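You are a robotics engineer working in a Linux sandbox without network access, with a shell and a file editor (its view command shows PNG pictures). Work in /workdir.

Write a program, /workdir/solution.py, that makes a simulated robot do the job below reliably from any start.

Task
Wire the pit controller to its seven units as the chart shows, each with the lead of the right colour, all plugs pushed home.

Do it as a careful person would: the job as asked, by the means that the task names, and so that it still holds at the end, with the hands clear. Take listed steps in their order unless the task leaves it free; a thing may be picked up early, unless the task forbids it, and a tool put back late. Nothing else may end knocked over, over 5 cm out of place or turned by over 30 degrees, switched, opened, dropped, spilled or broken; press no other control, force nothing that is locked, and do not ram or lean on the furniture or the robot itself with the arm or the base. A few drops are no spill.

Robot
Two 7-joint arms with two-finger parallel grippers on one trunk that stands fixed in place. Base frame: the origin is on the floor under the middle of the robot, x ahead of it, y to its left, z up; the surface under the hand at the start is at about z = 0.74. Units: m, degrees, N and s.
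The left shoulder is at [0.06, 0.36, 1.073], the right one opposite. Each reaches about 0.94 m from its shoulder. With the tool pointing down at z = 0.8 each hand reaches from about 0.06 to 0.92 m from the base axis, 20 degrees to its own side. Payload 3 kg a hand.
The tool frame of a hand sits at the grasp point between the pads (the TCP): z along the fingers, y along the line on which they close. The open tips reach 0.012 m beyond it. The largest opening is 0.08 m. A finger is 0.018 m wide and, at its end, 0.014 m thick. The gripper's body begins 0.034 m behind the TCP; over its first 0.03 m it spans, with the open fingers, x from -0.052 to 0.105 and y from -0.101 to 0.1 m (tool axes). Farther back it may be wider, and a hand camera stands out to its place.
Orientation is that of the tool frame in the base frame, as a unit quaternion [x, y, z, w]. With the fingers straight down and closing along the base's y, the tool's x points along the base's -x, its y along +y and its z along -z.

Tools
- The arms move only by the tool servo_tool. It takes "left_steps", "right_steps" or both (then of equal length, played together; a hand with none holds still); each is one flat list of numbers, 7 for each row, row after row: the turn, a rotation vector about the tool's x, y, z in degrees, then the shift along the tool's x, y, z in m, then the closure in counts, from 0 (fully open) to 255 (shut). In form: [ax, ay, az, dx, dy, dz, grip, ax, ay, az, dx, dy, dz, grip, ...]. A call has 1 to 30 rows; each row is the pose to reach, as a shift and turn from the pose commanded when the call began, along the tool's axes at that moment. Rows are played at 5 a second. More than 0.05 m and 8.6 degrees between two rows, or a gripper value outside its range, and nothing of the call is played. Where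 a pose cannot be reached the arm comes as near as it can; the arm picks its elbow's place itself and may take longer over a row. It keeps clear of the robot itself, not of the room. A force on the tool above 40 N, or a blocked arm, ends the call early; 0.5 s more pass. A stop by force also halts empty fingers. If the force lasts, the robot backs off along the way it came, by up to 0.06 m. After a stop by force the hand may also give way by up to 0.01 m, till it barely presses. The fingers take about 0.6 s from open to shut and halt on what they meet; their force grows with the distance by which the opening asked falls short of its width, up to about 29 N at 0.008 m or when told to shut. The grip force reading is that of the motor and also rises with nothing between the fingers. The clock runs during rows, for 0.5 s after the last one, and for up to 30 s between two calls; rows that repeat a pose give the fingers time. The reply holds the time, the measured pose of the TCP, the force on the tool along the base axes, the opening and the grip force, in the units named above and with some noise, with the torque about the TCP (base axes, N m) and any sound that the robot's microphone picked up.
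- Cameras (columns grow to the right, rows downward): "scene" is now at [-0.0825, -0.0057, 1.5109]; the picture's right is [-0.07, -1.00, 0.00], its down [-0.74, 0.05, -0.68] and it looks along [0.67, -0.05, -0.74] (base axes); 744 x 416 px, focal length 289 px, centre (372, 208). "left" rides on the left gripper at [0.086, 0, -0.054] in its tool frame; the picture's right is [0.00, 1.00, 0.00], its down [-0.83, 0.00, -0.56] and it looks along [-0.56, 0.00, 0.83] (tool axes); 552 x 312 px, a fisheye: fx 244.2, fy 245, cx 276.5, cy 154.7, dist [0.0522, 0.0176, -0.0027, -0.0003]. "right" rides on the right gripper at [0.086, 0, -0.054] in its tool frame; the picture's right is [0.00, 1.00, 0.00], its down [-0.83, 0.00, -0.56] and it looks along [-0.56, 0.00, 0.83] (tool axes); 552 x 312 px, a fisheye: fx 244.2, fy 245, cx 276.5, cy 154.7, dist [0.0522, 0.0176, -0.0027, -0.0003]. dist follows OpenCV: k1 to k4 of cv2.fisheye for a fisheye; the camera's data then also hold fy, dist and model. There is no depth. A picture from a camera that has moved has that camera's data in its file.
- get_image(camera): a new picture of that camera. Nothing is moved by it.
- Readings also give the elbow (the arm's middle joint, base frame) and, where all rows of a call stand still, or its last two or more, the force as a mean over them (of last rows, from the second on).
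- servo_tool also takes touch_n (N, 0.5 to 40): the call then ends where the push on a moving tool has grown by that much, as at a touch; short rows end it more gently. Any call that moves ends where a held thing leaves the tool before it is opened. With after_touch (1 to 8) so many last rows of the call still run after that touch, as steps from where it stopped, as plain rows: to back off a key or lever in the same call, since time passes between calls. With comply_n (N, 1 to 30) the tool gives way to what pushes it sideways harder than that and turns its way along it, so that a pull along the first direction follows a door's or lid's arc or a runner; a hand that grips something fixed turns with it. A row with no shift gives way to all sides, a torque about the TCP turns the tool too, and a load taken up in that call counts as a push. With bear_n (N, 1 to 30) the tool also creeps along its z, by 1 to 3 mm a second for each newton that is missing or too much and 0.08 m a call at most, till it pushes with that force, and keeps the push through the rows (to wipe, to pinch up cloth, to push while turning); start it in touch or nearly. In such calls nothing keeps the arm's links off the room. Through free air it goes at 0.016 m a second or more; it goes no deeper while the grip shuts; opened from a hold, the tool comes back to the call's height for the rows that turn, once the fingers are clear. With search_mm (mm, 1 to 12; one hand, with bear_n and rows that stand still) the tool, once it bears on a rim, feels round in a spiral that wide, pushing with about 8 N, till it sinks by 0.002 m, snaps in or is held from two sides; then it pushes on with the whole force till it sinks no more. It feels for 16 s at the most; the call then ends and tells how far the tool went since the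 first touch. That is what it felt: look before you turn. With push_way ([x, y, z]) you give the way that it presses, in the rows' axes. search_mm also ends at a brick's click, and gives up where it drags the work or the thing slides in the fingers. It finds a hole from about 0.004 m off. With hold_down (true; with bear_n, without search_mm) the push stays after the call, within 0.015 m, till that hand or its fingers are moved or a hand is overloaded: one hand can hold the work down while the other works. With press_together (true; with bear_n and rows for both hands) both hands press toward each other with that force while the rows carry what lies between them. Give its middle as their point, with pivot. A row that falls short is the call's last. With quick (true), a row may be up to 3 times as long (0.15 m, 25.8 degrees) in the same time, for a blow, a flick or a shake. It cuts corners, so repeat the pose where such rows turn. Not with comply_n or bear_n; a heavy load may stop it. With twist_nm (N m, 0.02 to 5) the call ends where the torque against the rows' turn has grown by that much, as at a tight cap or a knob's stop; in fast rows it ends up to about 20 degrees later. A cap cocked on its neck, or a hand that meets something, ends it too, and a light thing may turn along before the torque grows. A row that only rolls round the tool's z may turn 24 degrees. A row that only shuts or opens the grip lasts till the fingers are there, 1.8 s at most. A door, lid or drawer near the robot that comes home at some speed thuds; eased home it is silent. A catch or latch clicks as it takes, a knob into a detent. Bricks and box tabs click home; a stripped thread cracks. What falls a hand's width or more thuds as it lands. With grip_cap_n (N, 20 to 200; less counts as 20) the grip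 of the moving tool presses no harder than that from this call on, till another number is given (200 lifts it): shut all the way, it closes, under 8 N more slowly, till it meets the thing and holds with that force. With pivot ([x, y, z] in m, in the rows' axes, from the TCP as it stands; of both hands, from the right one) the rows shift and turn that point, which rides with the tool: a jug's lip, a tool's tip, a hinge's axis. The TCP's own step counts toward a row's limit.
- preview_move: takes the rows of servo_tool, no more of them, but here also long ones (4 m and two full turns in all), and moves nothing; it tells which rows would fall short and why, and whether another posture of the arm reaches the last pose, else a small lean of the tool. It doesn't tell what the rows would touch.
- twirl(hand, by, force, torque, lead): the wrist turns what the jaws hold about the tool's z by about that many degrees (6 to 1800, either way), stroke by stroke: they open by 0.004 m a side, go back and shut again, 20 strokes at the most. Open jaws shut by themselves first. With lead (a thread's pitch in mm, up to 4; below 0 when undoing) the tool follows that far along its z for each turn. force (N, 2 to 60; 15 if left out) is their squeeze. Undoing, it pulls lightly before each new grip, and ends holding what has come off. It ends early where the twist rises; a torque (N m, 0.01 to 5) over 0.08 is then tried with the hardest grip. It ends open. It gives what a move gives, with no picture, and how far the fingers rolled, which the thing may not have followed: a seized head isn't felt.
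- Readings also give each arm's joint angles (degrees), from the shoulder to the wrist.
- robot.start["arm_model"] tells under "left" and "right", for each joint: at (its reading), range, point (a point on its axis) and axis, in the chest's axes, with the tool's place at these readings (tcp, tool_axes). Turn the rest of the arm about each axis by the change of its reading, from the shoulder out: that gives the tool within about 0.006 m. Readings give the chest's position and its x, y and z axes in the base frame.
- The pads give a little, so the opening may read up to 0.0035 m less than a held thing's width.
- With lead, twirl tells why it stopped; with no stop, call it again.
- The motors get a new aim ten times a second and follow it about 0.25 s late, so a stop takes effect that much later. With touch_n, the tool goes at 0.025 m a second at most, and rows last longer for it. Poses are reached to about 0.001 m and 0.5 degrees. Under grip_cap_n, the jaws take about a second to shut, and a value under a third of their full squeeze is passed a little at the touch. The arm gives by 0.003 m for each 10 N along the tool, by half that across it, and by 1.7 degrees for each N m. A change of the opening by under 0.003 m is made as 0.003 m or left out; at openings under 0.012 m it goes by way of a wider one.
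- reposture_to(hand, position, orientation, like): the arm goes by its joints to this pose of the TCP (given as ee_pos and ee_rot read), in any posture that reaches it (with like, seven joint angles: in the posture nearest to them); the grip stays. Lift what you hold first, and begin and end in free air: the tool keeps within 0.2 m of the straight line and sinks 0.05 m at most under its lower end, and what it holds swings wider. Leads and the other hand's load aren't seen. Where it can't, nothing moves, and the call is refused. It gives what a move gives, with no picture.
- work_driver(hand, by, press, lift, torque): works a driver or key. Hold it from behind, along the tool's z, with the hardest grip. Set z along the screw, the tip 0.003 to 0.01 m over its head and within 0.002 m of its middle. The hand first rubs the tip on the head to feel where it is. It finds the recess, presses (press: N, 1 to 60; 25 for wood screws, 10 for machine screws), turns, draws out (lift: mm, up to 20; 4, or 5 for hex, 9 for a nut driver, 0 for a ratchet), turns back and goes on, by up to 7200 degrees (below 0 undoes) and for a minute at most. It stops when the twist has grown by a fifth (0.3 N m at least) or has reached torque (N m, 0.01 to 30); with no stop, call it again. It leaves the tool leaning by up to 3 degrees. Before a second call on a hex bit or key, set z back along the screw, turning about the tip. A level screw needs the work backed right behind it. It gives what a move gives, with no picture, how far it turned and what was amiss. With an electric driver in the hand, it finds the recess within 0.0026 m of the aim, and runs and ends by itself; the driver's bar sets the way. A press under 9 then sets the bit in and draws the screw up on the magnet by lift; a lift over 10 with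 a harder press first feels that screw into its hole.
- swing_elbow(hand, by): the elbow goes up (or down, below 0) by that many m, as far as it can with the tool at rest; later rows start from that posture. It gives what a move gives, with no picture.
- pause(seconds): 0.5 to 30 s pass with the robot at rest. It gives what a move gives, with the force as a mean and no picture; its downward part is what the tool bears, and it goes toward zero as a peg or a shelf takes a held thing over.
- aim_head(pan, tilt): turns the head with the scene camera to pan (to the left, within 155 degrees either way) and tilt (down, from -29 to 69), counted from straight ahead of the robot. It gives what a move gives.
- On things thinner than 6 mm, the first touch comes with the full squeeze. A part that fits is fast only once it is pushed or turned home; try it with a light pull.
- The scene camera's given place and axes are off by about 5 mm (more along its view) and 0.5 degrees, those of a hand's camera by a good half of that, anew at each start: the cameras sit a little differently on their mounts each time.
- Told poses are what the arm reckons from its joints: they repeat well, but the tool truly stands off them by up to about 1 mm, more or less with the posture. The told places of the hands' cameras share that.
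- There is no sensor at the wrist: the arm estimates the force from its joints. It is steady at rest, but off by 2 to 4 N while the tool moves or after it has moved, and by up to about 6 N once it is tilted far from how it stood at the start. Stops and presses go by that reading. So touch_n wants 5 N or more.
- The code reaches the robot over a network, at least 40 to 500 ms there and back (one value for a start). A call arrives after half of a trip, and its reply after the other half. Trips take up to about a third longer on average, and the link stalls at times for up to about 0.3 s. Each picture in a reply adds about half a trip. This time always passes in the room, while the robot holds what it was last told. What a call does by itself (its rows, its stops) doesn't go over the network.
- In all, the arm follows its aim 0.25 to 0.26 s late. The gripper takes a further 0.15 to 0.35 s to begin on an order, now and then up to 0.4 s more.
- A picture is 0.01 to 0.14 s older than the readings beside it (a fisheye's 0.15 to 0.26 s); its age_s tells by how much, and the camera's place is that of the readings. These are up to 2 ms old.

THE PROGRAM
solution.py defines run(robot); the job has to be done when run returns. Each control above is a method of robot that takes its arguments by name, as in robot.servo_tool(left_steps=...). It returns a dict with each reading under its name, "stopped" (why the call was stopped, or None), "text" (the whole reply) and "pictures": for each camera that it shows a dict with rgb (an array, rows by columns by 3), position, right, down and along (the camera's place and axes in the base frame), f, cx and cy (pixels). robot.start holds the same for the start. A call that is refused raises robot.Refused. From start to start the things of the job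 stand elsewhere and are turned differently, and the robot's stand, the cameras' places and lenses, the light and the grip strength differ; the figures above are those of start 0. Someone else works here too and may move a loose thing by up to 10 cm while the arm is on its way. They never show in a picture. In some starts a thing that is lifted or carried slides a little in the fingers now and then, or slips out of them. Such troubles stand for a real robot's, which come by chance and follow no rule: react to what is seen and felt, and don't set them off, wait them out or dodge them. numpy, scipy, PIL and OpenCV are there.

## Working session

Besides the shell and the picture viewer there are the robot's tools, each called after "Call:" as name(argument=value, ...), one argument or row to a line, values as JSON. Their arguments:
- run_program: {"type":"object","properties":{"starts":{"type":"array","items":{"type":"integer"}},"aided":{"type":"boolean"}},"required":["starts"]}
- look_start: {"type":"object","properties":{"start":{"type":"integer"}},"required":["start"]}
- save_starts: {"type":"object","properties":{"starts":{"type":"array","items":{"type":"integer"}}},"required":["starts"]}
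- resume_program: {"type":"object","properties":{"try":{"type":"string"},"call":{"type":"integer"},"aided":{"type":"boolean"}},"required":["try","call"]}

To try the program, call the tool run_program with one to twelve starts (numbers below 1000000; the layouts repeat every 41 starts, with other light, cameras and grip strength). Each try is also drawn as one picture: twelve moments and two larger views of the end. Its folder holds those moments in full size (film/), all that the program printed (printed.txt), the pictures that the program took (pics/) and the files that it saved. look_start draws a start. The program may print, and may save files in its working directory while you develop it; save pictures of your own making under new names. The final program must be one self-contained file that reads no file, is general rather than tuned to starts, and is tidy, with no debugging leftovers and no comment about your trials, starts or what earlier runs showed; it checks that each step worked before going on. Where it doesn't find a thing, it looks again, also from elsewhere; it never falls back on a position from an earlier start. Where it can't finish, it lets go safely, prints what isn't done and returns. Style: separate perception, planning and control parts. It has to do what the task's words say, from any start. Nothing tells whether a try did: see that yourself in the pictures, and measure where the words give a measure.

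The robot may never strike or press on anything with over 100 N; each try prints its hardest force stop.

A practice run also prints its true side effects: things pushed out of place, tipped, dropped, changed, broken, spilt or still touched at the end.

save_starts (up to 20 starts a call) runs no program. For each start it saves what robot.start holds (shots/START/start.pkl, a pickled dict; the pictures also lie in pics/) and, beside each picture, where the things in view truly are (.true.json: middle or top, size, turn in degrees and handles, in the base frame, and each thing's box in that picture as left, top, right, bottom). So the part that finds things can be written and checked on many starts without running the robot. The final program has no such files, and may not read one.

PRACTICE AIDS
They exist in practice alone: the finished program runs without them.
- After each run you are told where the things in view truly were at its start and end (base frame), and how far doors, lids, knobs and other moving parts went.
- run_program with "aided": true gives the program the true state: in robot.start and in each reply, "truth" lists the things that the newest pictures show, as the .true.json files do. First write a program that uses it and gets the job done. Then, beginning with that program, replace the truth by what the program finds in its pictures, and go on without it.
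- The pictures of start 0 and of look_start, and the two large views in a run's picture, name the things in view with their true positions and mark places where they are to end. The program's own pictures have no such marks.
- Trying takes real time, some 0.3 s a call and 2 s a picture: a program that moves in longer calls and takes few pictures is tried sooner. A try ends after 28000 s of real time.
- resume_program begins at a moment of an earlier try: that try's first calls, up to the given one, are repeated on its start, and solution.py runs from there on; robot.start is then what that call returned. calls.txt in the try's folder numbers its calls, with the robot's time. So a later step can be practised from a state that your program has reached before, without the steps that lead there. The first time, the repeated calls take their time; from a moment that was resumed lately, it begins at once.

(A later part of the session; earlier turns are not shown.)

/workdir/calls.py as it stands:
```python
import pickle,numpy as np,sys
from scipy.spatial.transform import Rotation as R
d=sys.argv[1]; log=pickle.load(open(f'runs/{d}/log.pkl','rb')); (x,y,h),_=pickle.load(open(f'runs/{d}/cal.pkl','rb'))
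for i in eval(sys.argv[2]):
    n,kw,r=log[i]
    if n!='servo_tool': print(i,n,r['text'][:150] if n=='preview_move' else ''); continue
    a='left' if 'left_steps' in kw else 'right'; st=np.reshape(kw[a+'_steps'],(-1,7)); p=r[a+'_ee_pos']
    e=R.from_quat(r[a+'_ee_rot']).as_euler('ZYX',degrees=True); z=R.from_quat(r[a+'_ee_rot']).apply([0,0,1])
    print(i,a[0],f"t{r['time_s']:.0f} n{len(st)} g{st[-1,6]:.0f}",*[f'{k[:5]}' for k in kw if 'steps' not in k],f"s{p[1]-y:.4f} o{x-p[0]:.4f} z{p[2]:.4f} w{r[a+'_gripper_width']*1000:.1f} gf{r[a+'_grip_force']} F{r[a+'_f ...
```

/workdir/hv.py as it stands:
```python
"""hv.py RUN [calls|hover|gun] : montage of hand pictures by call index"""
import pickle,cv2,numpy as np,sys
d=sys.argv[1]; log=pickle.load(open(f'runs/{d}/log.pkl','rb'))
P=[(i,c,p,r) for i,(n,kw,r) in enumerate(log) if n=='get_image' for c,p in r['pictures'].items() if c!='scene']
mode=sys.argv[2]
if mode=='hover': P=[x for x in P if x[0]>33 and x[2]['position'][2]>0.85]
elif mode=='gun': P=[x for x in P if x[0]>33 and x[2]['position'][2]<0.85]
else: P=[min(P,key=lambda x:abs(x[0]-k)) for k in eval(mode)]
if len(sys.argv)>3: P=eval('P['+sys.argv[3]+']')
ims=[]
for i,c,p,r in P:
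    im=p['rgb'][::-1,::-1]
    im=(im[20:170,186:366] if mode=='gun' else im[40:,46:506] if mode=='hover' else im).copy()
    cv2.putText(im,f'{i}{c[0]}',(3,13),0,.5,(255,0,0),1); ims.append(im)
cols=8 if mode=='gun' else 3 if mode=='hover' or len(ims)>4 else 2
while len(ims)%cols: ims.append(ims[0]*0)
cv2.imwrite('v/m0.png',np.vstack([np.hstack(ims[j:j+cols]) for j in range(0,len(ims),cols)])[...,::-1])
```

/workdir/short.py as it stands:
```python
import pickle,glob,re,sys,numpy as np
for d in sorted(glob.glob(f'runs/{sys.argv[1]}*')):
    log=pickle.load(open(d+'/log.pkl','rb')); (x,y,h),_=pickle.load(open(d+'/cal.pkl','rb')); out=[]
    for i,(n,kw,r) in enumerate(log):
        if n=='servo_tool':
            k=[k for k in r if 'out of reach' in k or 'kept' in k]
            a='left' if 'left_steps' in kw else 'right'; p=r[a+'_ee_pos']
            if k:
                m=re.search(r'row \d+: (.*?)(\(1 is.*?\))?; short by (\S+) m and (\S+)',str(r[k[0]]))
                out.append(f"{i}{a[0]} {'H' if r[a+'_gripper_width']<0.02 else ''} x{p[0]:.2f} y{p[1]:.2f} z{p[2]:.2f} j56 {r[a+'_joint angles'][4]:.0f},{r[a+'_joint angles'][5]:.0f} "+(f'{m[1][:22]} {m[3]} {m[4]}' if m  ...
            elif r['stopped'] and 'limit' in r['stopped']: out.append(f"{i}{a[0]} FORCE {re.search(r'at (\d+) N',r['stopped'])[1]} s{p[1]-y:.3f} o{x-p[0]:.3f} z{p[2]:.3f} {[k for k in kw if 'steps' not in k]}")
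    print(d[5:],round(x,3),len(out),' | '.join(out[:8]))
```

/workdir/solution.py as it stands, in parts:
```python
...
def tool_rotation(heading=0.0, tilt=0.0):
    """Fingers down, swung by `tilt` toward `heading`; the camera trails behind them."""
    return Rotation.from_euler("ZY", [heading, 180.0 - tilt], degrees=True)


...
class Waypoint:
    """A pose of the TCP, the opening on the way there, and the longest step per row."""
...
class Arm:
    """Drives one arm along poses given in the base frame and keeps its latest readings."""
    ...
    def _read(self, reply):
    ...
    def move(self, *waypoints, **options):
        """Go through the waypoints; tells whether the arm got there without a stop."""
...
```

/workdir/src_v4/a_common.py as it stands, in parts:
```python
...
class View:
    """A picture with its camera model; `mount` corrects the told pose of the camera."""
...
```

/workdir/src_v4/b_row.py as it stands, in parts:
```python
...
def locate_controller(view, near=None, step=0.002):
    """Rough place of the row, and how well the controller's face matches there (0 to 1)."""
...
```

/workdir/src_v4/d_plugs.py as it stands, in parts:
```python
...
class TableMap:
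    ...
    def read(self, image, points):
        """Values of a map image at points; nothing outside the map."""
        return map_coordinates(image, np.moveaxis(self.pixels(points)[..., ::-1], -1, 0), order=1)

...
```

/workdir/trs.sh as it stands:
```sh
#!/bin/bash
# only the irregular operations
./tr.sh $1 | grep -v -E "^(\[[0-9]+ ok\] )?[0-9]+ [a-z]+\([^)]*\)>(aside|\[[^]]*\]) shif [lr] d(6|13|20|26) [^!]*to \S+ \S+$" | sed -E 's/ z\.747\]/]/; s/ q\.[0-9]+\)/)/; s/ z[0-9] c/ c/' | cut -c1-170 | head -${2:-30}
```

Call:
run_program(
  starts=[159,83,86,92,95,97,100,102],
)

```text
start 159: the program ran to its end; ended at 1754 s after 577 calls; force stops 0; side effects: none; picture: runs/018_start159/film.png
truly, at the start (base frame, m): black lead middle [0.455, 0.044, 0.743]; black plug middle [0.571, 0.116, 0.747], turned -70.0 degrees; black plug middle [0.59, 0.065, 0.747], turned -70.0 degrees; red lead middle [0.425, -0.205, 0.743]; red plug middle [0.539, -0.135, 0.747], turned -67.0 degrees; red plug middle [0.562, -0.183, 0.747], turned -71.0 degrees; yellow lead middle [0.477, 0.281, 0.744]; yellow plug middle [0.604, 0.331, 0.747], turned -80.0 degrees; yellow plug middle [0.613, 0.279, 0.748], turned -85.0 degrees; purple lead middle [0.396, -0.418, 0.743]; purple plug middle [0.514, -0.346, 0.747], turned -67.0 degrees; purple plug middle [0.526, -0.389, 0.747], turned -71.0 degrees; green lead middle [0.447, -0.291, 0.743]; green plug middle [0.564, -0.238, 0.747], turned -76.0 degrees; green plug middle [0.576, -0.29, 0.747], turned -81.0 degrees; blue lead middle [0.499, 0.247, 0.745]
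truly, at the end (base frame, m): black lead middle [0.572, 0.203, 0.758]; black plug middle [0.671, 0.36, 0.78], turned -90.0 degrees; black plug middle [0.671, 0.047, 0.78], turned -90.0 degrees; red lead middle [0.556, 0.134, 0.758]; red plug middle [0.671, 0.26, 0.78], turned -90.0 degrees; red plug middle [0.671, 0.011, 0.78], turned -90.0 degrees; yellow lead middle [0.543, 0.126, 0.764]; yellow plug middle [0.671, 0.083, 0.78], turned 90.0 degrees; yellow plug middle [0.671, 0.165, 0.78], turned 91.0 degrees; purple lead middle [0.543, -0.134, 0.757]; purple plug middle [0.671, -0.061, 0.78], turned -90.0 degrees; purple plug middle [0.671, -0.205, 0.78], turned -90.0 degrees; green lead middle [0.557, -0.154, 0.757]; green plug middle [0.663, -0.025, 0.78], turned -90.0 degrees; green plug middle [0.663, -0.28, 0.78], turned -90.0 degrees; blue lead middle [0.551, -0.25, 0.767]
All plugs are home.

start 83: the program ran to its end; ended at 1549 s after 551 calls; force stops 1, the hardest at 41 N; side effects: none; picture: runs/018_start83/film.png
truly, at the start (base frame, m): black lead middle [0.374, 0.168, 0.743]; black plug middle [0.511, 0.162, 0.747], turned -104.0 degrees; black plug middle [0.498, 0.109, 0.747], turned -104.0 degrees; red lead middle [0.373, -0.024, 0.743]; red plug middle [0.506, -0.052, 0.747], turned -114.0 degrees; red plug middle [0.485, -0.102, 0.747], turned -114.0 degrees; yellow lead middle [0.36, 0.412, 0.744]; yellow plug middle [0.496, 0.415, 0.747], turned -100.0 degrees; yellow plug middle [0.487, 0.362, 0.747], turned -99.0 degrees; purple lead middle [0.439, -0.398, 0.743]; purple plug middle [0.564, -0.343, 0.747], turned -78.0 degrees; purple plug middle [0.576, -0.396, 0.747], turned -78.0 degrees; green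 lead middle [0.434, -0.194, 0.743]; green plug middle [0.563, -0.19, 0.747], turned -100.0 degrees; green plug middle [0.554, -0.243, 0.747], turned -100.0 degrees; blue lead middle [0.428, 0.34, 0.743]
truly, at the end (base frame, m): black lead middle [0.522, 0.252, 0.758]; black plug middle [0.621, 0.41, 0.78], turned -89.0 degrees; black plug middle [0.621, 0.097, 0.78], turned -90.0 degrees; red lead middle [0.506, 0.184, 0.758]; red plug middle [0.621, 0.31, 0.78], turned -90.0 degrees; red plug middle [0.621, 0.061, 0.78], turned -90.0 degrees; yellow lead middle [0.49, 0.169, 0.758]; yellow plug middle [0.621, 0.215, 0.78], turned -89.0 degrees; yellow plug middle [0.621, 0.133, 0.78], turned -90.0 degrees; purple lead middle [0.493, -0.085, 0.758]; purple plug middle [0.621, -0.011, 0.78], turned -90.0 degrees; purple plug middle [0.621, -0.155, 0.78], turned -90.0 degrees; green lead middle [0.507, -0.103, 0.757]; green plug middle [0.613, 0.025, 0.78], turned -90.0 degrees; green plug middle [0.613, -0.23, 0.78], turned -90.0 degrees; blue lead middle [0.5, -0.194, 0.761]
All plugs are home.

start 86: the program ran to its end; ended at 1619 s after 559 calls; force stops 0; side effects: none; picture: runs/018_start86/film.png
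truly, at the start (base frame, m): black lead middle [0.473, 0.164, 0.743]; black plug middle [0.61, 0.155, 0.747], turned -105.0 degrees; black plug middle [0.596, 0.103, 0.747], turned -105.0 degrees; red lead middle [0.407, -0.12, 0.744]; red plug middle [0.544, -0.077, 0.747], turned -84.0 degrees; red plug middle [0.537, -0.136, 0.748], turned -81.0 degrees; yellow lead middle [0.366, 0.397, 0.743]; yellow plug middle [0.499, 0.364, 0.747], turned -115.0 degrees; yellow plug middle [0.476, 0.315, 0.747], turned -115.0 degrees; purple lead middle [0.367, -0.366, 0.743]; purple plug middle [0.468, -0.274, 0.747], turned -59.0 degrees; purple plug middle [0.496, -0.32, 0.747], turned -59.0 degrees; green lead middle [0.517, -0.198, 0.743]; green plug middle [0.639, -0.239, 0.747], turned -121.0 degrees; green plug middle [0.613, -0.286, 0.747], turned -121.0 degrees; blue lead middle [0.415, 0.298, 0.743]
truly, at the end (base frame, m): black lead middle [0.571, 0.253, 0.759]; black plug middle [0.671, 0.41, 0.78], turned -90.0 degrees; black plug middle [0.671, 0.097, 0.78], turned -90.0 degrees; red lead middle [0.555, 0.185, 0.759]; red plug middle [0.671, 0.31, 0.78], turned -90.0 degrees; red plug middle [0.671, 0.061, 0.78], turned -90.0 degrees; yellow lead middle [0.54, 0.169, 0.758]; yellow plug middle [0.671, 0.215, 0.78], turned -90.0 degrees; yellow plug middle [0.671, 0.133, 0.78], turned -90.0 degrees; purple lead middle [0.543, -0.085, 0.758]; purple plug middle [0.671, -0.011, 0.78], turned -90.0 degrees; purple plug middle [0.671, -0.155, 0.78], turned -90.0 degrees; green lead middle [0.558, -0.102, 0.756]; green plug middle [0.663, 0.025, 0.78], turned -90.0 degrees; green plug middle [0.663, -0.23, 0.78], turned -90.0 degrees; blue lead middle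 [0.551, -0.191, 0.759]
All plugs are home.

start 92: the program ran to its end; ended at 1678 s after 604 calls; force stops 1, the hardest at 41 N; side effects: none; picture: runs/018_start92/film.png
truly, at the start (base frame, m): black lead middle [0.326, 0.088, 0.744]; black plug middle [0.462, 0.111, 0.748], turned -92.0 degrees; black plug middle [0.459, 0.057, 0.747], turned -92.0 degrees; red lead middle [0.374, -0.159, 0.743]; red plug middle [0.503, -0.112, 0.747], turned -81.0 degrees; red plug middle [0.511, -0.165, 0.747], turned -81.0 degrees; yellow lead middle [0.308, 0.255, 0.743]; yellow plug middle [0.405, 0.351, 0.747], turned -57.0 degrees; yellow plug middle [0.435, 0.306, 0.747], turned -57.0 degrees; purple lead middle [0.335, -0.335, 0.744]; purple plug middle [0.473, -0.339, 0.748], turned -100.0 degrees; purple plug middle [0.46, -0.386, 0.747], turned -100.0 degrees; green lead middle [0.356, -0.293, 0.744]; green plug middle [0.472, -0.238, 0.747], turned -75.0 degrees; green plug middle [0.486, -0.29, 0.747], turned -76.0 degrees; blue lead middle [0.388, 0.144, 0.743]
truly, at the end (base frame, m): black lead middle [0.472, 0.203, 0.758]; black plug middle [0.571, 0.36, 0.78], turned -90.0 degrees; black plug middle [0.571, 0.047, 0.78], turned -90.0 degrees; red lead middle [0.456, 0.135, 0.758]; red plug middle [0.571, 0.26, 0.78], turned -90.0 degrees; red plug middle [0.571, 0.011, 0.78], turned -90.0 degrees; yellow lead middle [0.44, 0.118, 0.758]; yellow plug middle [0.571, 0.165, 0.78], turned -90.0 degrees; yellow plug middle [0.571, 0.083, 0.78], turned -90.0 degrees; purple lead middle [0.442, -0.134, 0.763]; purple plug middle [0.571, -0.061, 0.78], turned -90.0 degrees; purple plug middle [0.571, -0.205, 0.78], turned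 59.0 degrees; green lead middle [0.456, -0.153, 0.759]; green plug middle [0.563, -0.025, 0.78], turned -90.0 degrees; green plug middle [0.563, -0.28, 0.78], turned -90.0 degrees; blue lead middle [0.453, -0.253, 0.769]
All plugs are home.

start 95: the program ran to its end; ended at 1955 s after 599 calls; force stops 0; side effects: none; picture: runs/018_start95/film.png
truly, at the start (base frame, m): black lead middle [0.426, -0.004, 0.743]; black plug middle [0.547, 0.065, 0.747], turned -65.0 degrees; black plug middle [0.559, 0.011, 0.747], turned -73.0 degrees; red lead middle [0.469, -0.116, 0.744]; red plug middle [0.6, -0.14, 0.747], turned -112.0 degrees; red plug middle [0.587, -0.192, 0.747], turned -111.0 degrees; yellow lead middle [0.405, 0.256, 0.743]; yellow plug middle [0.534, 0.302, 0.747], turned -82.0 degrees; yellow plug middle [0.542, 0.249, 0.747], turned -82.0 degrees; purple lead middle [0.504, -0.372, 0.743]; purple plug middle [0.631, -0.423, 0.747], turned -123.0 degrees; purple plug middle [0.601, -0.468, 0.747], turned -124.0 degrees; green lead middle [0.391, -0.288, 0.744]; green plug middle [0.518, -0.26, 0.747], turned -90.0 degrees; green plug middle [0.517, -0.316, 0.748], turned -88.0 degrees; blue lead middle [0.444, 0.133, 0.743]
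truly, at the end (base frame, m): black lead middle [0.571, 0.153, 0.759]; black plug middle [0.671, 0.31, 0.78], turned -90.0 degrees; black plug middle [0.671, -0.003, 0.78], turned -90.0 degrees; red lead middle [0.555, 0.086, 0.76]; red plug middle [0.671, 0.21, 0.78], turned -90.0 degrees; red plug middle [0.671, -0.039, 0.78], turned -90.0 degrees; yellow lead middle [0.54, 0.069, 0.759]; yellow plug middle [0.671, 0.115, 0.78], turned -89.0 degrees; yellow plug middle [0.671, 0.033, 0.78], turned -90.0 degrees; purple lead middle [0.543, -0.185, 0.757]; purple plug middle [0.671, -0.111, 0.78], turned -90.0 degrees; purple plug middle [0.671, -0.255, 0.78], turned -90.0 degrees; green lead middle [0.556, -0.202, 0.758]; green plug middle [0.663, -0.075, 0.78], turned -90.0 degrees; green plug middle [0.663, -0.33, 0.78], turned -90.0 degrees; blue lead middle [0.551, -0.293, 0.759]
All plugs are home.

start 97: the program ran to its end; ended at 1550 s after 572 calls; force stops 0; side effects: none; picture: runs/018_start97/film.png
truly, at the start (base frame, m): black lead middle [0.432, 0.198, 0.743]; black plug middle [0.569, 0.206, 0.747], turned -98.0 degrees; black plug middle [0.562, 0.152, 0.747], turned -98.0 degrees; red lead middle [0.383, -0.058, 0.743]; red plug middle [0.507, 0.001, 0.747], turned -76.0 degrees; red plug middle [0.519, -0.052, 0.747], turned -76.0 degrees; yellow lead middle [0.424, 0.374, 0.743]; yellow plug middle [0.55, 0.428, 0.747], turned -78.0 degrees; yellow plug middle [0.561, 0.375, 0.747], turned -78.0 degrees; purple lead middle [0.35, -0.315, 0.743]; purple plug middle [0.477, -0.265, 0.747], turned -80.0 degrees; purple plug middle [0.486, -0.318, 0.747], turned -80.0 degrees; green lead middle [0.411, -0.15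, 0.743]; green plug middle [0.535, -0.112, 0.747], turned -85.0 degrees; green plug middle [0.54, -0.165, 0.747], turned -85.0 degrees; blue lead middle [0.344, 0.231, 0.744]
truly, at the end (base frame, m): black lead middle [0.522, 0.303, 0.758]; black plug middle [0.621, 0.46, 0.78], turned -89.0 degrees; black plug middle [0.621, 0.147, 0.78], turned -90.0 degrees; red lead middle [0.506, 0.233, 0.76]; red plug middle [0.621, 0.36, 0.78], turned -90.0 degrees; red plug middle [0.621, 0.111, 0.78], turned -89.0 degrees; yellow lead middle [0.491, 0.22, 0.757]; yellow plug middle [0.621, 0.265, 0.78], turned -90.0 degrees; yellow plug middle [0.621, 0.183, 0.78], turned -90.0 degrees; purple lead middle [0.493, -0.036, 0.759]; purple plug middle [0.621, 0.039, 0.78], turned -90.0 degrees; purple plug middle [0.621, -0.105, 0.78], turned -90.0 degrees; green lead middle [0.508, -0.054, 0.757]; green plug middle [0.613, 0.075, 0.78], turned -89.0 degrees; green plug middle [0.613, -0.18, 0.78], turned -90.0 degrees; blue lead middle [0.501, -0.143, 0.759]
All plugs are home.

start 100: the program ran to its end; ended at 2113 s after 999 calls; force stops 0; side effects: none; picture: runs/018_start100/film.png
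truly, at the start (base frame, m): black lead middle [0.312, 0.062, 0.743]; black plug middle [0.439, 0.114, 0.747], turned -79.0 degrees; black plug middle [0.449, 0.061, 0.747], turned -79.0 degrees; red lead middle [0.342, -0.174, 0.743]; red plug middle [0.475, -0.141, 0.747], turned -88.0 degrees; red plug middle [0.477, -0.195, 0.747], turned -88.0 degrees; yellow lead middle [0.355, 0.252, 0.743]; yellow plug middle [0.47, 0.326, 0.747], turned -69.0 degrees; yellow plug middle [0.489, 0.275, 0.747], turned -69.0 degrees; purple lead middle [0.304, -0.302, 0.744]; purple plug middle [0.439, -0.328, 0.748], turned -111.0 degrees; purple plug middle [0.418, -0.378, 0.747], turned -113.0 degrees; green lead middle [0.388, -0.269, 0.743]; green plug middle [0.512, -0.23, 0.747], turned -86.0 degrees; green plug middle [0.516, -0.284, 0.747], turned -86.0 degrees; blue lead middle [0.421, 0.265, 0.748]
truly, at the end (base frame, m): black lead middle [0.472, 0.203, 0.758]; black plug middle [0.571, 0.36, 0.78], turned -90.0 degrees; black plug middle [0.571, 0.047, 0.78], turned -90.0 degrees; red lead middle [0.455, 0.136, 0.76]; red plug middle [0.571, 0.26, 0.78], turned -89.0 degrees; red plug middle [0.571, 0.011, 0.78], turned -90.0 degrees; yellow lead middle [0.442, 0.122, 0.756]; yellow plug middle [0.571, 0.165, 0.78], turned -90.0 degrees; yellow plug middle [0.571, 0.083, 0.78], turned -90.0 degrees; purple lead middle [0.443, -0.134, 0.757]; purple plug middle [0.571, -0.061, 0.78], turned -90.0 degrees; purple plug middle [0.571, -0.205, 0.78], turned -90.0 degrees; green lead middle [0.456, -0.152, 0.758]; green plug middle [0.563, -0.025, 0.78], turned -90.0 degrees; green plug middle [0.563, -0.28, 0.78], turned -90.0 degrees; blue lead middle [0.454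, -0.24, 0.759]
All plugs are home.

start 102: the program ran to its end; ended at 2172 s after 895 calls; force stops 1, the hardest at 40 N; side effects: none; picture: runs/018_start102/film.png
truly, at the start (base frame, m): black lead middle [0.439, 0.128, 0.743]; black plug middle [0.574, 0.145, 0.747], turned -95.0 degrees; black plug middle [0.572, 0.091, 0.747], turned -95.0 degrees; red lead middle [0.394, -0.124, 0.744]; red plug middle [0.53, -0.104, 0.747], turned -94.0 degrees; red plug middle [0.525, -0.158, 0.748], turned -93.0 degrees; yellow lead middle [0.371, 0.334, 0.743]; yellow plug middle [0.507, 0.34, 0.747], turned -99.0 degrees; yellow plug middle [0.499, 0.287, 0.747], turned -99.0 degrees; purple lead middle [0.403, -0.409, 0.743]; purple plug middle [0.513, -0.328, 0.747], turned -65.0 degrees; purple plug middle [0.536, -0.376, 0.747], turned -65.0 degrees; green lead middle [0.407, -0.158, 0.745]; green plug middle [0.531, -0.208, 0.747], turned -120.0 degrees; green plug middle [0.492, -0.25, 0.747], turned -121.0 degrees; blue lead middle [0.318, 0.137, 0.743]
truly, at the end (base frame, m): black lead middle [0.52, 0.203, 0.759]; black plug middle [0.621, 0.36, 0.78], turned -90.0 degrees; black plug middle [0.621, 0.047, 0.78], turned -91.0 degrees; red lead middle [0.505, 0.127, 0.762]; red plug middle [0.621, 0.26, 0.78], turned -90.0 degrees; red plug middle [0.621, 0.011, 0.78], turned -91.0 degrees; yellow lead middle [0.49, 0.121, 0.759]; yellow plug middle [0.621, 0.165, 0.78], turned -90.0 degrees; yellow plug middle [0.621, 0.083, 0.78], turned -90.0 degrees; purple lead middle [0.492, -0.134, 0.759]; purple plug middle [0.621, -0.061, 0.78], turned -91.0 degrees; purple plug middle [0.621, -0.205, 0.78], turned -90.0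 degrees; green lead middle [0.507, -0.151, 0.761]; green plug middle [0.613, -0.025, 0.78], turned -90.0 degrees; green plug middle [0.613, -0.28, 0.78], turned -89.0 degrees; blue lead middle [0.502, -0.249, 0.761]
All plugs are home.
```

```bash
cd /workdir && ls runs/018_start159 runs/018_start159/film; python3 -c "
from PIL import Image; import glob
for f in sorted(glob.glob('runs/018_start159/film/*'))[-3:]+['runs/018_start159/film.png']: print(f,Image.open(f).size)"; for s in 159 83 86 92 95 97 100 102; do echo "== $s"; ./trs.sh 018_start$s 25; done
```

```text
runs/018_start159:
cal.pkl
calls.txt
film
film.png
log.pkl
pics
printed.txt
solution.py
trace.txt

runs/018_start159/film:
00_0s.png
01_37s.png
02_85s.png
03_150s.png
04_250s.png
05_372s.png
06_597s.png
07_859s.png
08_1064s.png
09_1250s.png
10_1555s.png
11_1754s.png
runs/018_start159/film/09_1250s.png (640, 400)
runs/018_start159/film/10_1555s.png (640, 400)
runs/018_start159/film/11_1754s.png (640, 400)
runs/018_start159/film.png (1280, 1000)
== 159
(black red green white purple blue yellow)
78 blue  notfound
[2 ok] (purple white blue yellow)
[2 ok] 337 blue(s.218 o.251 h-27)>LIFT w19.8 shif r d26 V c.71 to s-.325 o.150
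[2 ok] 395 yellow(s.247 o.152 h99)>LIFT noplan
397 yellow(s.248 o.152 h99)>LIFT close!w27.8 [s.235 o.149 z.767]  STOP shif l d26 V c1.16 to s.275 o.195 FAIL
407 yellow(s.248 o.152 h100)>LIFT noplan
411 yellow(s.275 o.145 h-170)>LIFT noplan
415 yellow(s.248 o.152 h101)>LIFT w2.6 shif l d130 V c2.60 to s.025 o.135
[1 ok] 446 yellow(s.146 o.201 h7)>S.108 shif l d20 V c.07 to s.125 o.225
[1 ok]
== 83
(black red green purple white blue yellow)
[2 ok] 340 blue(s.197 o.236 h-6)>LIFT shif l d13 V c.05 to s-.313 o.165
[4 ok]
== 86
(black red green white purple blue yellow)
63 blue  notfound
67 black(s.081 o.089 h-14)>LIFT shif l d13 V c.08 to s.100 o.105
132 red(s-.163 o.148 h8)>LIFT shif l d13 V c.07 to s.025 o.120
[1 ok] 163 red(s.231 o.135 h19)>S.285 shif l d6 V c.17 to s.250 o.105
[4 ok]
== 92
(black red green purple white blue yellow)
155 red(s-.118 o.085 h-37)>S.036 _insert!w14.0 [s.036 o.126 z.788] plug l d26 c.00 FAIL
230 green(s-.265 o.089 h14)>LIFT shif r d13 V c.11 to s-.263 o.120
[2 ok] 397 blue(s.196 o.239 h-24)>LIFT shif l d13 V c.14 to s-.300 o.195
[4 ok]
== 95
(black red green purple white blue yellow)
89 black(s.083 o.125 h15)>LIFT shif l d13 V c.09 to s.100 o.105
152 red(s-.113 o.097 h-20)>LIFT shif r d13 V c.11 to s.037 o.105
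[1 ok] 187 red(s.233 o.137 h17)>S.285 shif l d6 V c.20 to s.250 o.090
234 green(s-.241 o.159 h2)>LIFT shif r d6 V c.09 to s-.250 o.105
[4 ok]
== 97
(green white blue black yellow red purple)
[2 ok] (purple white blue black yellow red)
(white blue black yellow red purple)
136 white(s-.021 o.169 h-10)>LIFT shif r d13 V c.06 to s-.363 o.090
[2 ok] 193 blue(s.177 o.156 h21)>LIFT shif l d13 V c.15 to s-.300 o.165
[2 ok]
== 100
(black red green purple white blue yellow)
60 blue(s.246 o.037 h-31)>aside _carry!w14.1 [s.252 o.047 z.767] _carry!w14.1 [s.252 o.051 z.767] shif l d20 turn15 c.69 to s.250 o.180 FAIL
74 blue(s.247 o.041 h-24)>aside shif l d34 c.95 to s.250 o.165
102 blue  notfound
106 yellow(s.292 o.092 h11)>aside close!w27.9 [s.291 o.091 z.767]  STOP shif r d13 V c.07 to s.300 o.150 FAIL
157 black(s.085 o.135 h10)>LIFT noplan
222 black(s.138 o.146 h11)>LIFT shif r d13 V c.07 to s.300 o.105
[1 ok] 278 black(s.298 o.104 h21)>S.385 _carry!w14.1 [s.385 o.066 z.805] plug l d26 c.00 FAIL
292 black(s.295 o.103 h34)>S.385 shif l d13 V c.18 to s.337 o.105
305 black(s.336 o.101 h32)>S.385 _carry!w14.1 [s.385 o.066 z.802] plug l d26 c.00 FAIL
[1 ok] (yellow red green purple white blue)
349 yellow(s.226 o.175 h-13)>LIFT noplan
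414 yellow(s.333 o.171 h9)>LIFT shif l d13 V c.06 to s.262 o.090
509 red(s-.170 o.108 h3)>LIFT noplan
574 red(s-.116 o.110 h2)>LIFT shif r d13 V c.02 to s.300 o.165
666 green(s-.259 o.060 h4)>LIFT shif r d26 V c.11 to s-.250 o.120
[2 ok]
== 102
(black red green purple white blue yellow)
76 black(s.117 o.061 h-2)>LIFT shif l d13 V c.02 to s.100 o.105
171 blue(s.107 o.166 h-57)>aside noplan
176 red(s-.132 o.111 h-2)>LIFT shif l d13 V c.03 to s-.000 o.180
[1 ok] 209 red(s.229 o.136 h22)>S.285 shif l d6 V c.20 to s.250 o.090
[1 ok] 275 green(s-.194 o.040 h31)>S.000 shif r d13 turn-30 c.97 to s-.100 o.135
[1 ok] 310 purple(s-.356 o.098 h25)>LIFT noplan
351 purple(s-.307 o.121 h25)>LIFT shif r d13 V c.14 to s.025 o.090
[2 ok] 469 blue(s.114 o.166 h-52)>LIFT noplan
485 blue(s.114 o.166 h-52)>LIFT noplan
501 blue(s.114 o.165 h-51)>LIFT w28.6 shif l d6 turn-30 V c2.03 to s-.300 o.240 FAIL
532 blue(s.116 o.162 h-106)>LIFT noplan
552 blue(s.116 o.163 h-106)>LIFT w.0 shif r d190 V c2.56 to s-.250 o.090 FAIL
592 blue(s.124 o.146 h-67)>LIFT noplan
660 blue(s.111 o.169 h-59)>[s-.156 o.169] w2.3 shif l d94 V c1.87 to s-.188 o.210
673 blue(s.126 o.155 h47)>S-.108 _carry!w14.0 [s.095 o.158 z.844]  STOP shif r d13 V c.26 to s.012 o.135 FAIL
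688 blue(s.125 o.154 h44)>S-.108 _carry!w14.0 [s.097 o.154 z.854]  STOP shif r d6 turn-15 V c1.51 to s.012 o.135 FAIL
702 blue(s.125 o.157 h30)>S-.108 w2.6 shif r d58 V c1.47 to s.012 o.135
[4 ok]
```

View /workdir/runs/018_start159/film.png

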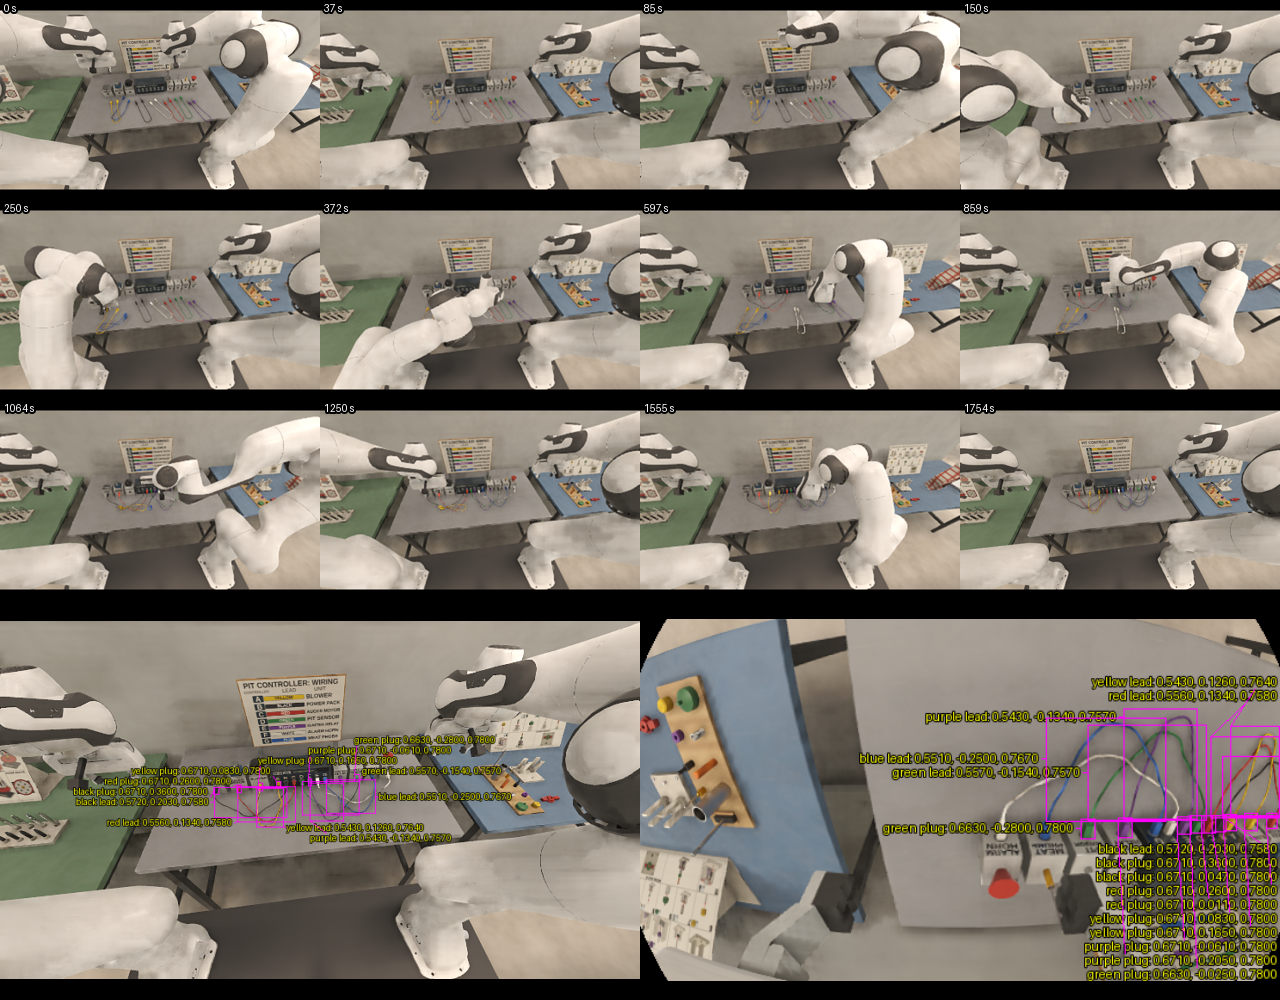

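```bash
cd /workdir && head -c 600 runs/018_start159/calls.txt; echo; tail -n 8 runs/018_start159/calls.txt | cut -c1-200; python3 short.py 018 | cut -c1-700; python3 calls.py 018_start100 "range(282,288)" | cut -c1-150
```

```text
1 1.9 s servo_tool
2 4.4 s servo_tool
3 4.8 s get_image
4 8.1 s servo_tool
5 8.4 s get_image
6 11.1 s servo_tool
7 13.2 s servo_tool
8 16.0 s servo_tool
9 18.9 s servo_tool
10 19.2 s get_image
11 21.7 s servo_tool
12 22.1 s get_image
13 24.6 s servo_tool
14 25.0 s get_image
15 27.3 s servo_tool
16 27.7 s get_image
17 30.0 s servo_tool
18 30.4 s get_image
19 33.2 s servo_tool
20 33.6 s get_image
21 37.2 s servo_tool
22 39.5 s servo_tool
23 39.8 s get_image
24 42.5 s servo_tool
25 44.6 s servo_tool
26 47.1 s servo_tool
27 49.6 s servo_tool
28 50.0 s get_image
29 52.5 s servo_tool
30 54.6 s servo
570 1735.2 s servo_tool
571 1737.1 s servo_tool
572 1739.6 s servo_tool
573 1742.5 s servo_tool
574 1746.3 s servo_tool
575 1748.5 s servo_tool
576 1751.0 s servo_tool
577 1753.5 s reposture_to
018_start100 0.576 14 14l  x0.44 y0.24 z0.91 j56 -135,-33 joint 6, 7 at its end  0.044 5.0 | 70l H x0.53 y0.23 z0.77 j56 -1,-33 joint 6 at its end  0.017 0.0 | 71l H x0.52 y0.23 z0.77 j56 -1,-32 joint 6 at its end  0.019 0.0 | 287l H x0.51 y0.36 z0.80 j56 -15,-33 joint 1, 6 at its end  0.015 0.0 | 312l H x0.51 y0.36 z0.80 j56 -14,-33 joint 1, 6 at its end  0.013 1.0 | 328l H x0.52 y0.36 z0.79 j56 -15,-33 joint 1, 6 at its end  0.0 0.0 | 330l H x0.52 y0.36 z0.79 j56 -15,-33 joint 1, 6 at its end  0.001 1.0 | 332l H x0.53 y0.36 z0.79 j56 -16,-33 joint 1, 6 at its end  0.001 1.0
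018_start102 0.625 1 784l FORCE 40 s0.190 o0.030 z0.789 ['bear_n', 'push_way']
018_start159 0.675 2 61l H x0.46 y0.22 z0.79 j56 -1,-33 joint 6 at its end  0.003 0.0 | 62l H x0.46 y0.22 z0.79 j56 -1,-33 joint 6 at its end  0.005 0.0
018_start83 0.625 2 96r FORCE 41 s0.072 o0.037 z0.789 ['bear_n', 'push_way'] | 196l  x0.41 y-0.11 z0.95 j56 -64,80 joint 1 at its end  0.038 2.0
018_start86 0.675 0 
018_start92 0.575 2 14l  x0.44 y0.24 z0.91 j56 -136,-33 joint 6, 7 at its end  0.044 5.0 | 172l FORCE 41 s0.036 o0.038 z0.789 ['bear_n', 'push_way']
018_start95 0.675 1 461r  x0.47 y0.11 z0.97 j56 -73,81 joint 1 at its end  0.007 0.0
018_start97 0.625 0 
282 preview_move every row is in reach
283 l t490 n9 g159 s0.2936 o0.1177 z0.8015 w30.0 gf0.1 F[0.3, -0.5, -0.4]  
284 l t492 n10 g159 touch s0.2930 o0.1171 z0.7573 w30.0 gf0.2 F[0.5, -0.1, 0.7]  
285 l t494 n3 g255 s0.2929 o0.1170 z0.7572 w14.1 gf41.7 F[0.8, -0.5, 0.3]  
286 l t494 n1 g255 s0.2932 o0.1172 z0.7618 w14.1 gf42.1 F[0.1, -0.3, -0.7]  
287 l t505 n11 g255 touch s0.3854 o0.0663 z0.8047 w14.1 gf41.8 F[1.1, 0.3, 0.0]  
```

```bash
cd /workdir && python3 hv.py 018_start102 "[77,172,470,533,661,689]"
```

```text
(no output)
```

View /workdir/v/m0.png

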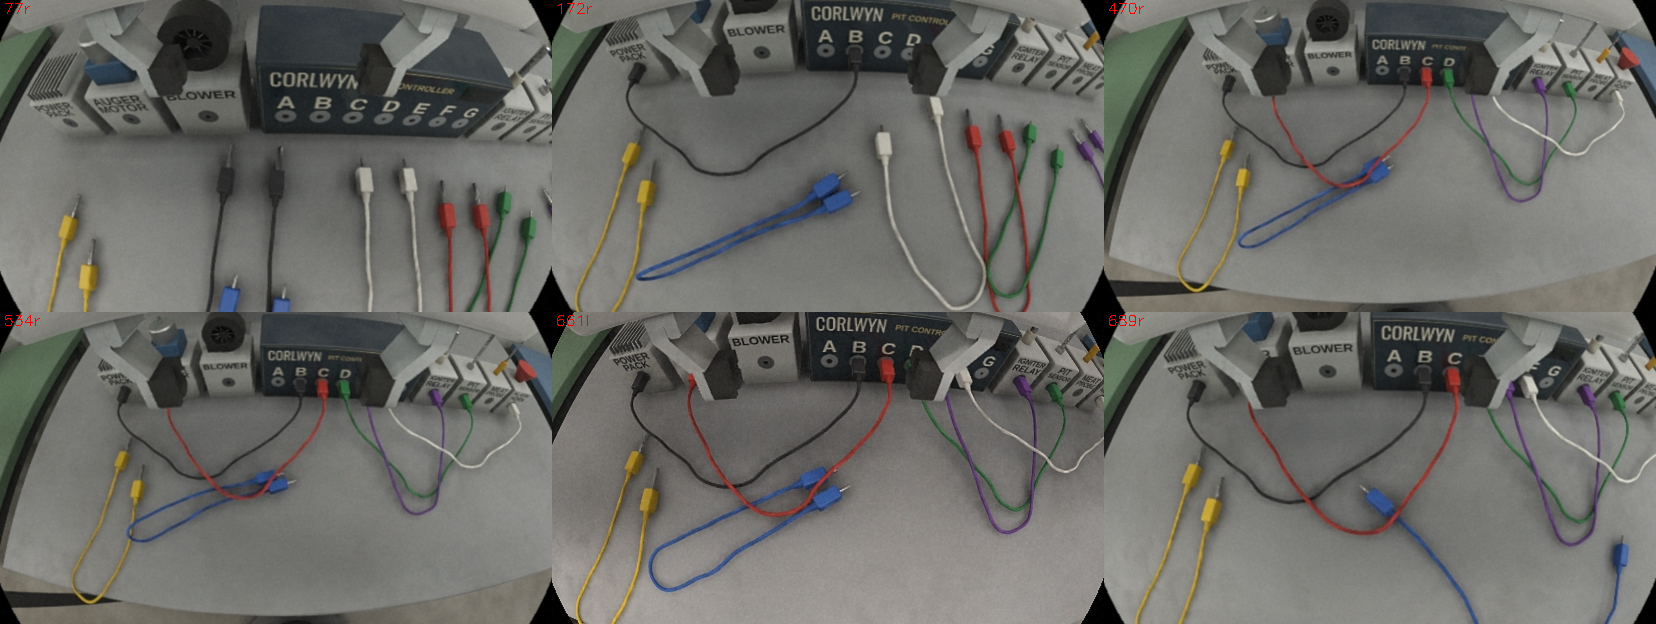

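```bash
cd /workdir && cat > jl.py <<'P'
import pickle,numpy as np,sys
log=pickle.load(open(f'runs/{sys.argv[1]}/log.pkl','rb'))
for i in eval(sys.argv[2]):
    n,kw,r=log[i]
    if n in('servo_tool','reposture_to','swing_elbow'):
        a='left' if ('left_steps' in kw or kw.get('hand')=='left') else 'right'
        print(i,n[:3],a[0],np.round(r[a+'_ee_pos'],3),np.round(r[a+'_joint angles']).astype(int),np.round(r[a+'_elbow'],2))
    elif n=='preview_move': print(i,r['text'][:200])
P
python3 jl.py 018_start100 "[276,277,280,281,282,283,284,287,308,309,312,322,323,324,325,326,328,331,332]"; grep -E "_insert .*0\.38" runs/018_start92/trace.txt | cut -c1-60; python3 - <<'P'
import pickle,numpy as np,glob
for d in sorted(glob.glob('runs/01[278]_*')):
    try: log=pickle.load(open(d+'/log.pkl','rb')); (x,y,h),_=pickle.load(open(d+'/cal.pkl','rb'))
    except: continue
    if x>0.63: continue
    s=''
    for i,(n,kw,r) in enumerate(log):
        if n=='servo_tool' and 'search_mm' in kw:
            a='left' if 'left_steps' in kw else 'right'; q=np.round(r[a+'_joint angles']).astype(int)
            if q[5]<5: s+=f" y{r[a+'_ee_pos'][1]:.2f}:{q[0]},{q[2]},{q[4]},{q[5]}"
    print(d[5:],round(x,3),s)
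print(log[0][2]['arm_model']['left']['range'])
P
```

```text
276 ser r [0.532 0.046 0.859] [ 75  31 -34 124 -28  11  75] [ 0.16 -0.16  1.31]
277 ser r [0.532 0.047 0.89 ] [ 76  27 -35 124 -28  15  73] [ 0.16 -0.18  1.32]
280 ser l [0.473 0.273 0.918] [-10  -2  22 144   3  48   9] [0.13 0.34 1.39]
282 every row is in reach
283 ser l [0.458 0.268 0.802] [-94 -45 112 160 -42 -27  96] [0.16 0.12 1.27]
284 ser l [0.459 0.268 0.757] [-102  -50  125  158  -26  -31   87] [0.18 0.11 1.24]
287 ser l [0.51  0.36  0.805] [-164  -26  160  158  -15  -33   16] [0.26 0.33 1.32]
308 ser l [0.464 0.304 0.803] [-116  -29  145  160   35  -21   33] [0.2  0.19 1.32]
309 ser l [0.465 0.304 0.758] [-122  -38  148  158   20  -26   48] [0.23 0.17 1.28]
312 ser l [0.51  0.36  0.802] [-163  -26  160  158  -14  -33   16] [0.27 0.33 1.32]
322 ser l [0.467 0.298 0.757] [-118  -38  148  156   29  -20   47] [0.22 0.16 1.28]
323 ser l [0.467 0.298 0.762] [-117  -38  147  156   29  -19   47] [0.21 0.16 1.28]
324 ser l [0.513 0.36  0.791] [-163  -28  161  156  -14  -33   16] [0.28 0.32 1.31]
326 ser l [0.517 0.36  0.791] [-163  -28  161  156  -14  -33   16] [0.28 0.32 1.31]
328 ser l [0.523 0.36  0.793] [-163  -29  160  155  -15  -33   17] [0.28 0.32 1.31]
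331 ser l [0.526 0.36  0.79 ] [-162  -30  160  154  -16  -33   18] [0.28 0.32 1.31]
332 ser l [0.526 0.36  0.79 ] [-162  -30  160  154  -16  -33   18] [0.28 0.32 1.31]
129-131 t320 _insert left G(d26 turn0 tilt30 w30 z2 c0.00) 0
012_start44 0.625  y-0.05:64,-31,0,-7 y-0.38:-14,14,13,-24 y-0.30:39,-39,-38,-28 y0.10:61,-31,-2,-10 y0.13:54,-21,27,-15 y0.13:68,-51,-60,-18 y-0.01:78,-36,40,4
012_start46 0.574  y-0.00:74,-37,-29,-3 y-0.11:67,-25,131,-9
012_start59 0.575  y0.05:70,-31,-34,4 y0.01:82,-36,28,-1 y0.26:40,-26,-8,-27 y-0.06:-92,138,88,4
018_start100 0.576  y0.05:72,-33,-27,4 y0.36:-163,160,-16,-30 y0.01:83,-37,29,0 y-0.06:-96,143,88,0 y-0.13:-121,153,10,-21
018_start102 0.625  y0.01:68,-32,-8,1 y0.26:50,-46,-46,-27 y-0.28:29,-21,-12,-19 y-0.03:72,-33,36,0 y-0.06:63,-36,-35,-6 y-0.10:59,-28,9,-9 y-0.43:8,-26,-44,-29 y-0.13:56,-34,-23,-12
018_start83 0.625  y0.06:60,-32,-21,-7 y-0.23:53,-46,-45,-26 y-0.16:51,-27,-2,-15 y-0.31:-144,144,-38,-26
018_start92 0.575  y0.26:41,-28,-10,-27
018_start97 0.625  y-0.18:46,-33,-44,-14 y-0.03:59,-25,-32,4 y-0.25:-142,151,-22,-20 y0.15:53,-34,-39,-11 y0.46:-49,45,46,-27
[[-164.0, 164.0], [-99.0, 99.0], [-164.0, 164.0], [6.0, 174.0], [-164.0, 164.0], [-33.0, 179.0], [-209.0, 119.0]]
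```

```bash
cd /workdir && python3 jl.py 018_start92 "range(119,134)"; python3 - <<'P'
import pickle,glob,json,numpy as np,collections
c=collections.defaultdict(list)
for f in sorted(glob.glob('shots/*/start.pkl'),key=lambda f:int(f.split('/')[1])):
    n=int(f.split('/')[1])
    for t in glob.glob(f'shots/{n}/pics/*scene*.true.json'):
        T=json.load(open(t)); T=T if isinstance(T,list) else T.get('things',T)
        if n==0: print([ (x.get('name')) for x in T][:40]) 
P
python3 - <<'P'
exec(open('/workdir/src/a_common.py').read()); exec(open('/workdir/src/b_row.py').read())
import pickle,glob,collections
c=collections.defaultdict(list)
for f in sorted(glob.glob('/workdir/shots/*/start.pkl'),key=lambda f:int(f.split('/')[3])):
    n=int(f.split('/')[3]); s=pickle.load(open(f,'rb'))
    row,sc=locate_controller(View(s['pictures']['scene']))
    c[round(round((row.x-.575)/.05)*.05+.575,3)].append(f'{n}:{row.y:.3f}')
for k in sorted(c): print(k,' '.join(c[k]))
P
```

```text
119 rep r [ 0.45 -0.5   1.07] [-10 -23  -9 143  -4  60 -16] [ 0.01 -0.36  1.4 ]
120 ser l [0.453 0.104 0.919] [ 13   4  19 137   5  48  28] [0.15 0.31 1.38]
122 every row is in reach
123 ser l [0.474 0.126 0.802] [ 86  33 -55 144 -57  -2 118] [0.14 0.15 1.31]
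124 ser l [0.472 0.127 0.757] [ 86  45 -54 142 -50 -10 118] [0.14 0.11 1.26]
125 ser l [0.472 0.127 0.757] [ 86  45 -54 142 -50 -10 118] [0.14 0.11 1.26]
126 ser l [0.472 0.127 0.763] [ 86  44 -54 143 -50  -9 117] [0.14 0.11 1.27]
127 ser l [0.511 0.36  0.789] [ 113  -38 -127  142 -135   23  105] [0.21 0.55 1.29]
129 ser l [0.53  0.359 0.79 ] [ 109  -44 -124  140 -131   26   96] [0.21 0.58 1.27]
130 ser l [0.538 0.36  0.791] [ 110  -45 -124  139 -128   27   93] [0.21 0.58 1.26]
131 ser l [0.548 0.36  0.79 ] [ 111  -46 -124  138 -126   27   91] [0.22 0.58 1.26]
132 ser l [0.548 0.36  0.79 ] [ 110  -46 -124  138 -126   27   91] [0.22 0.58 1.26]
133 ser l [0.528 0.361 0.859] [ 102  -30 -115  144 -114   18   87] [0.17 0.53 1.33]
['black lead', 'black plug', 'black plug', 'red lead', 'red plug', 'red plug', 'yellow lead', 'yellow plug', 'yellow plug', 'purple lead', 'purple plug', 'purple plug', 'green lead', 'green plug', 'green plug', 'blue lead']
0.575 5:-0.067 6:-0.021 8:-0.029 10:-0.013 18:-0.023 23:-0.019 27:-0.073 29:-0.027 32:-0.073
0.625 1:0.021 3:0.031 15:0.071 22:-0.027 24:-0.025 28:-0.115
0.675 2:-0.025 4:0.029 11:-0.121 12:-0.073 13:-0.073 14:0.025 16:-0.071 19:-0.017 20:-0.021 21:-0.077 30:-0.073 33:-0.123 34:-0.077 36:-0.027 39:0.025
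0.725 0:-0.087 7:-0.133 17:-0.025 25:-0.017 26:-0.133 31:-0.077 35:-0.023 37:-0.069 38:-0.073
0.775 9:-0.069
```

```bash
cd /workdir && cat src/[a-f]_*.py > solution.py && cat >> solution.py <<'P'
def run(robot):
    arm=Arm(robot,'left'); arm.opening=0
    def show(t,r=None): print(t,np.round(arm.position,4),np.round(arm.joints).astype(int),arm.stopped, r and [ (k,v) for k,v in r.items() if 'elbow' in k and 'right' not in k], r and r['time_s'])
    show('start')
    goal=np.array([0.5115,0.36,0.7895])
    for by in (-0.03,-0.03):
        r=robot.swing_elbow(hand='left',by=by); arm._read(r); show('swing',r); print(r['text'][-200:].replace('\n',' | '))
    print(arm.move(Waypoint(goal,tool_rotation(0,30)),touch_n=10)); show('move')
    print(arm.move(Waypoint(goal-(0.03,0,0),tool_rotation(0,30),step=0.005),touch_n=10)); show('move')
    print(arm.move(Waypoint(goal,tool_rotation(0,30),step=0.005),touch_n=10)); show('move')
P
```

```text
(no output)
```

Call:
resume_program(
  try="018_start100",
  call=287,
)

```text
start 100: the program ran to its end; ended at 513 s after 5 calls; force stops 0; side effects: wr black lead a is still touched; picture: runs/019_start100/film.png
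truly, at the start (base frame, m): black lead middle [0.312, 0.062, 0.743]; black plug middle [0.439, 0.114, 0.747], turned -79.0 degrees; black plug middle [0.449, 0.061, 0.747], turned -79.0 degrees; red lead middle [0.342, -0.174, 0.743]; red plug middle [0.475, -0.141, 0.747], turned -88.0 degrees; red plug middle [0.477, -0.195, 0.747], turned -88.0 degrees; yellow lead middle [0.355, 0.252, 0.743]; yellow plug middle [0.47, 0.326, 0.747], turned -69.0 degrees; yellow plug middle [0.489, 0.275, 0.747], turned -69.0 degrees; purple lead middle [0.304, -0.302, 0.744]; purple plug middle [0.439, -0.328, 0.748], turned -111.0 degrees; purple plug middle [0.418, -0.378, 0.747], turned -113.0 degrees; green lead middle [0.388, -0.269, 0.743]; green plug middle [0.512, -0.23, 0.747], turned -86.0 degrees; green plug middle [0.516, -0.284, 0.747], turned -86.0 degrees; blue lead middle [0.421, 0.265, 0.748]
truly, at the end (base frame, m): black lead middle [0.45, 0.197, 0.764]; black plug middle [0.529, 0.36, 0.775], turned -89.0 degrees; black plug middle [0.571, 0.047, 0.78], turned -91.0 degrees; red lead middle [0.342, -0.174, 0.743]; red plug middle [0.475, -0.141, 0.747], turned -88.0 degrees; red plug middle [0.477, -0.195, 0.747], turned -88.0 degrees; yellow lead middle [0.318, 0.265, 0.743]; yellow plug middle [0.451, 0.314, 0.747], turned -73.0 degrees; yellow plug middle [0.444, 0.279, 0.747], turned -70.0 degrees; purple lead middle [0.304, -0.302, 0.744]; purple plug middle [0.439, -0.328, 0.748], turned -111.0 degrees; purple plug middle [0.418, -0.378, 0.747], turned -113.0 degrees; green lead middle [0.388, -0.269, 0.743]; green plug middle [0.512, -0.23, 0.747], turned -86.0 degrees; green plug middle [0.516, -0.284, 0.747], turned -86.0 degrees; blue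 lead middle [0.315, 0.221, 0.747]
start [0.5151 0.3594 0.8006] [-163  -27  160  156  -16  -33   17] None None None
swing [0.5152 0.3594 0.8006] [-163  -27  160  156  -16  -33   17] None [('left_elbow', [0.2699, 0.3251, 1.3212])] 509.3
, 142.5, -9.0, 61.0, -12.4] | right_elbow: [0.0012, -0.3881, 1.3928] | chest position: [-0.0001, -0.0001, 1.073] | chest axes: [[1.0, 0.0, 0.0], [0.0, 1.0, 0.0], [0.0, 0.0, 1.0]] | head pan, tilt: [0.2, 53.7]
swing [0.5151 0.3594 0.8006] [-163  -27  160  156  -16  -33   17] None [('left_elbow', [0.2699, 0.3251, 1.3212])] 510.2
, 142.5, -9.0, 61.0, -12.4] | right_elbow: [0.0012, -0.3881, 1.3928] | chest position: [-0.0001, -0.0001, 1.073] | chest axes: [[1.0, 0.0, 0.0], [0.0, 1.0, 0.0], [0.0, 0.0, 1.0]] | head pan, tilt: [0.2, 53.7]
False
move [0.5151 0.3594 0.8006] [-163  -27  160  156  -16  -33   17] None None None
False
move [0.5082 0.3587 0.7997] [-162  -26  159  158  -15  -33   17] None None None
False
move [0.5117 0.3598 0.7946] [-162  -28  160  156  -16  -33   17] None None None
```

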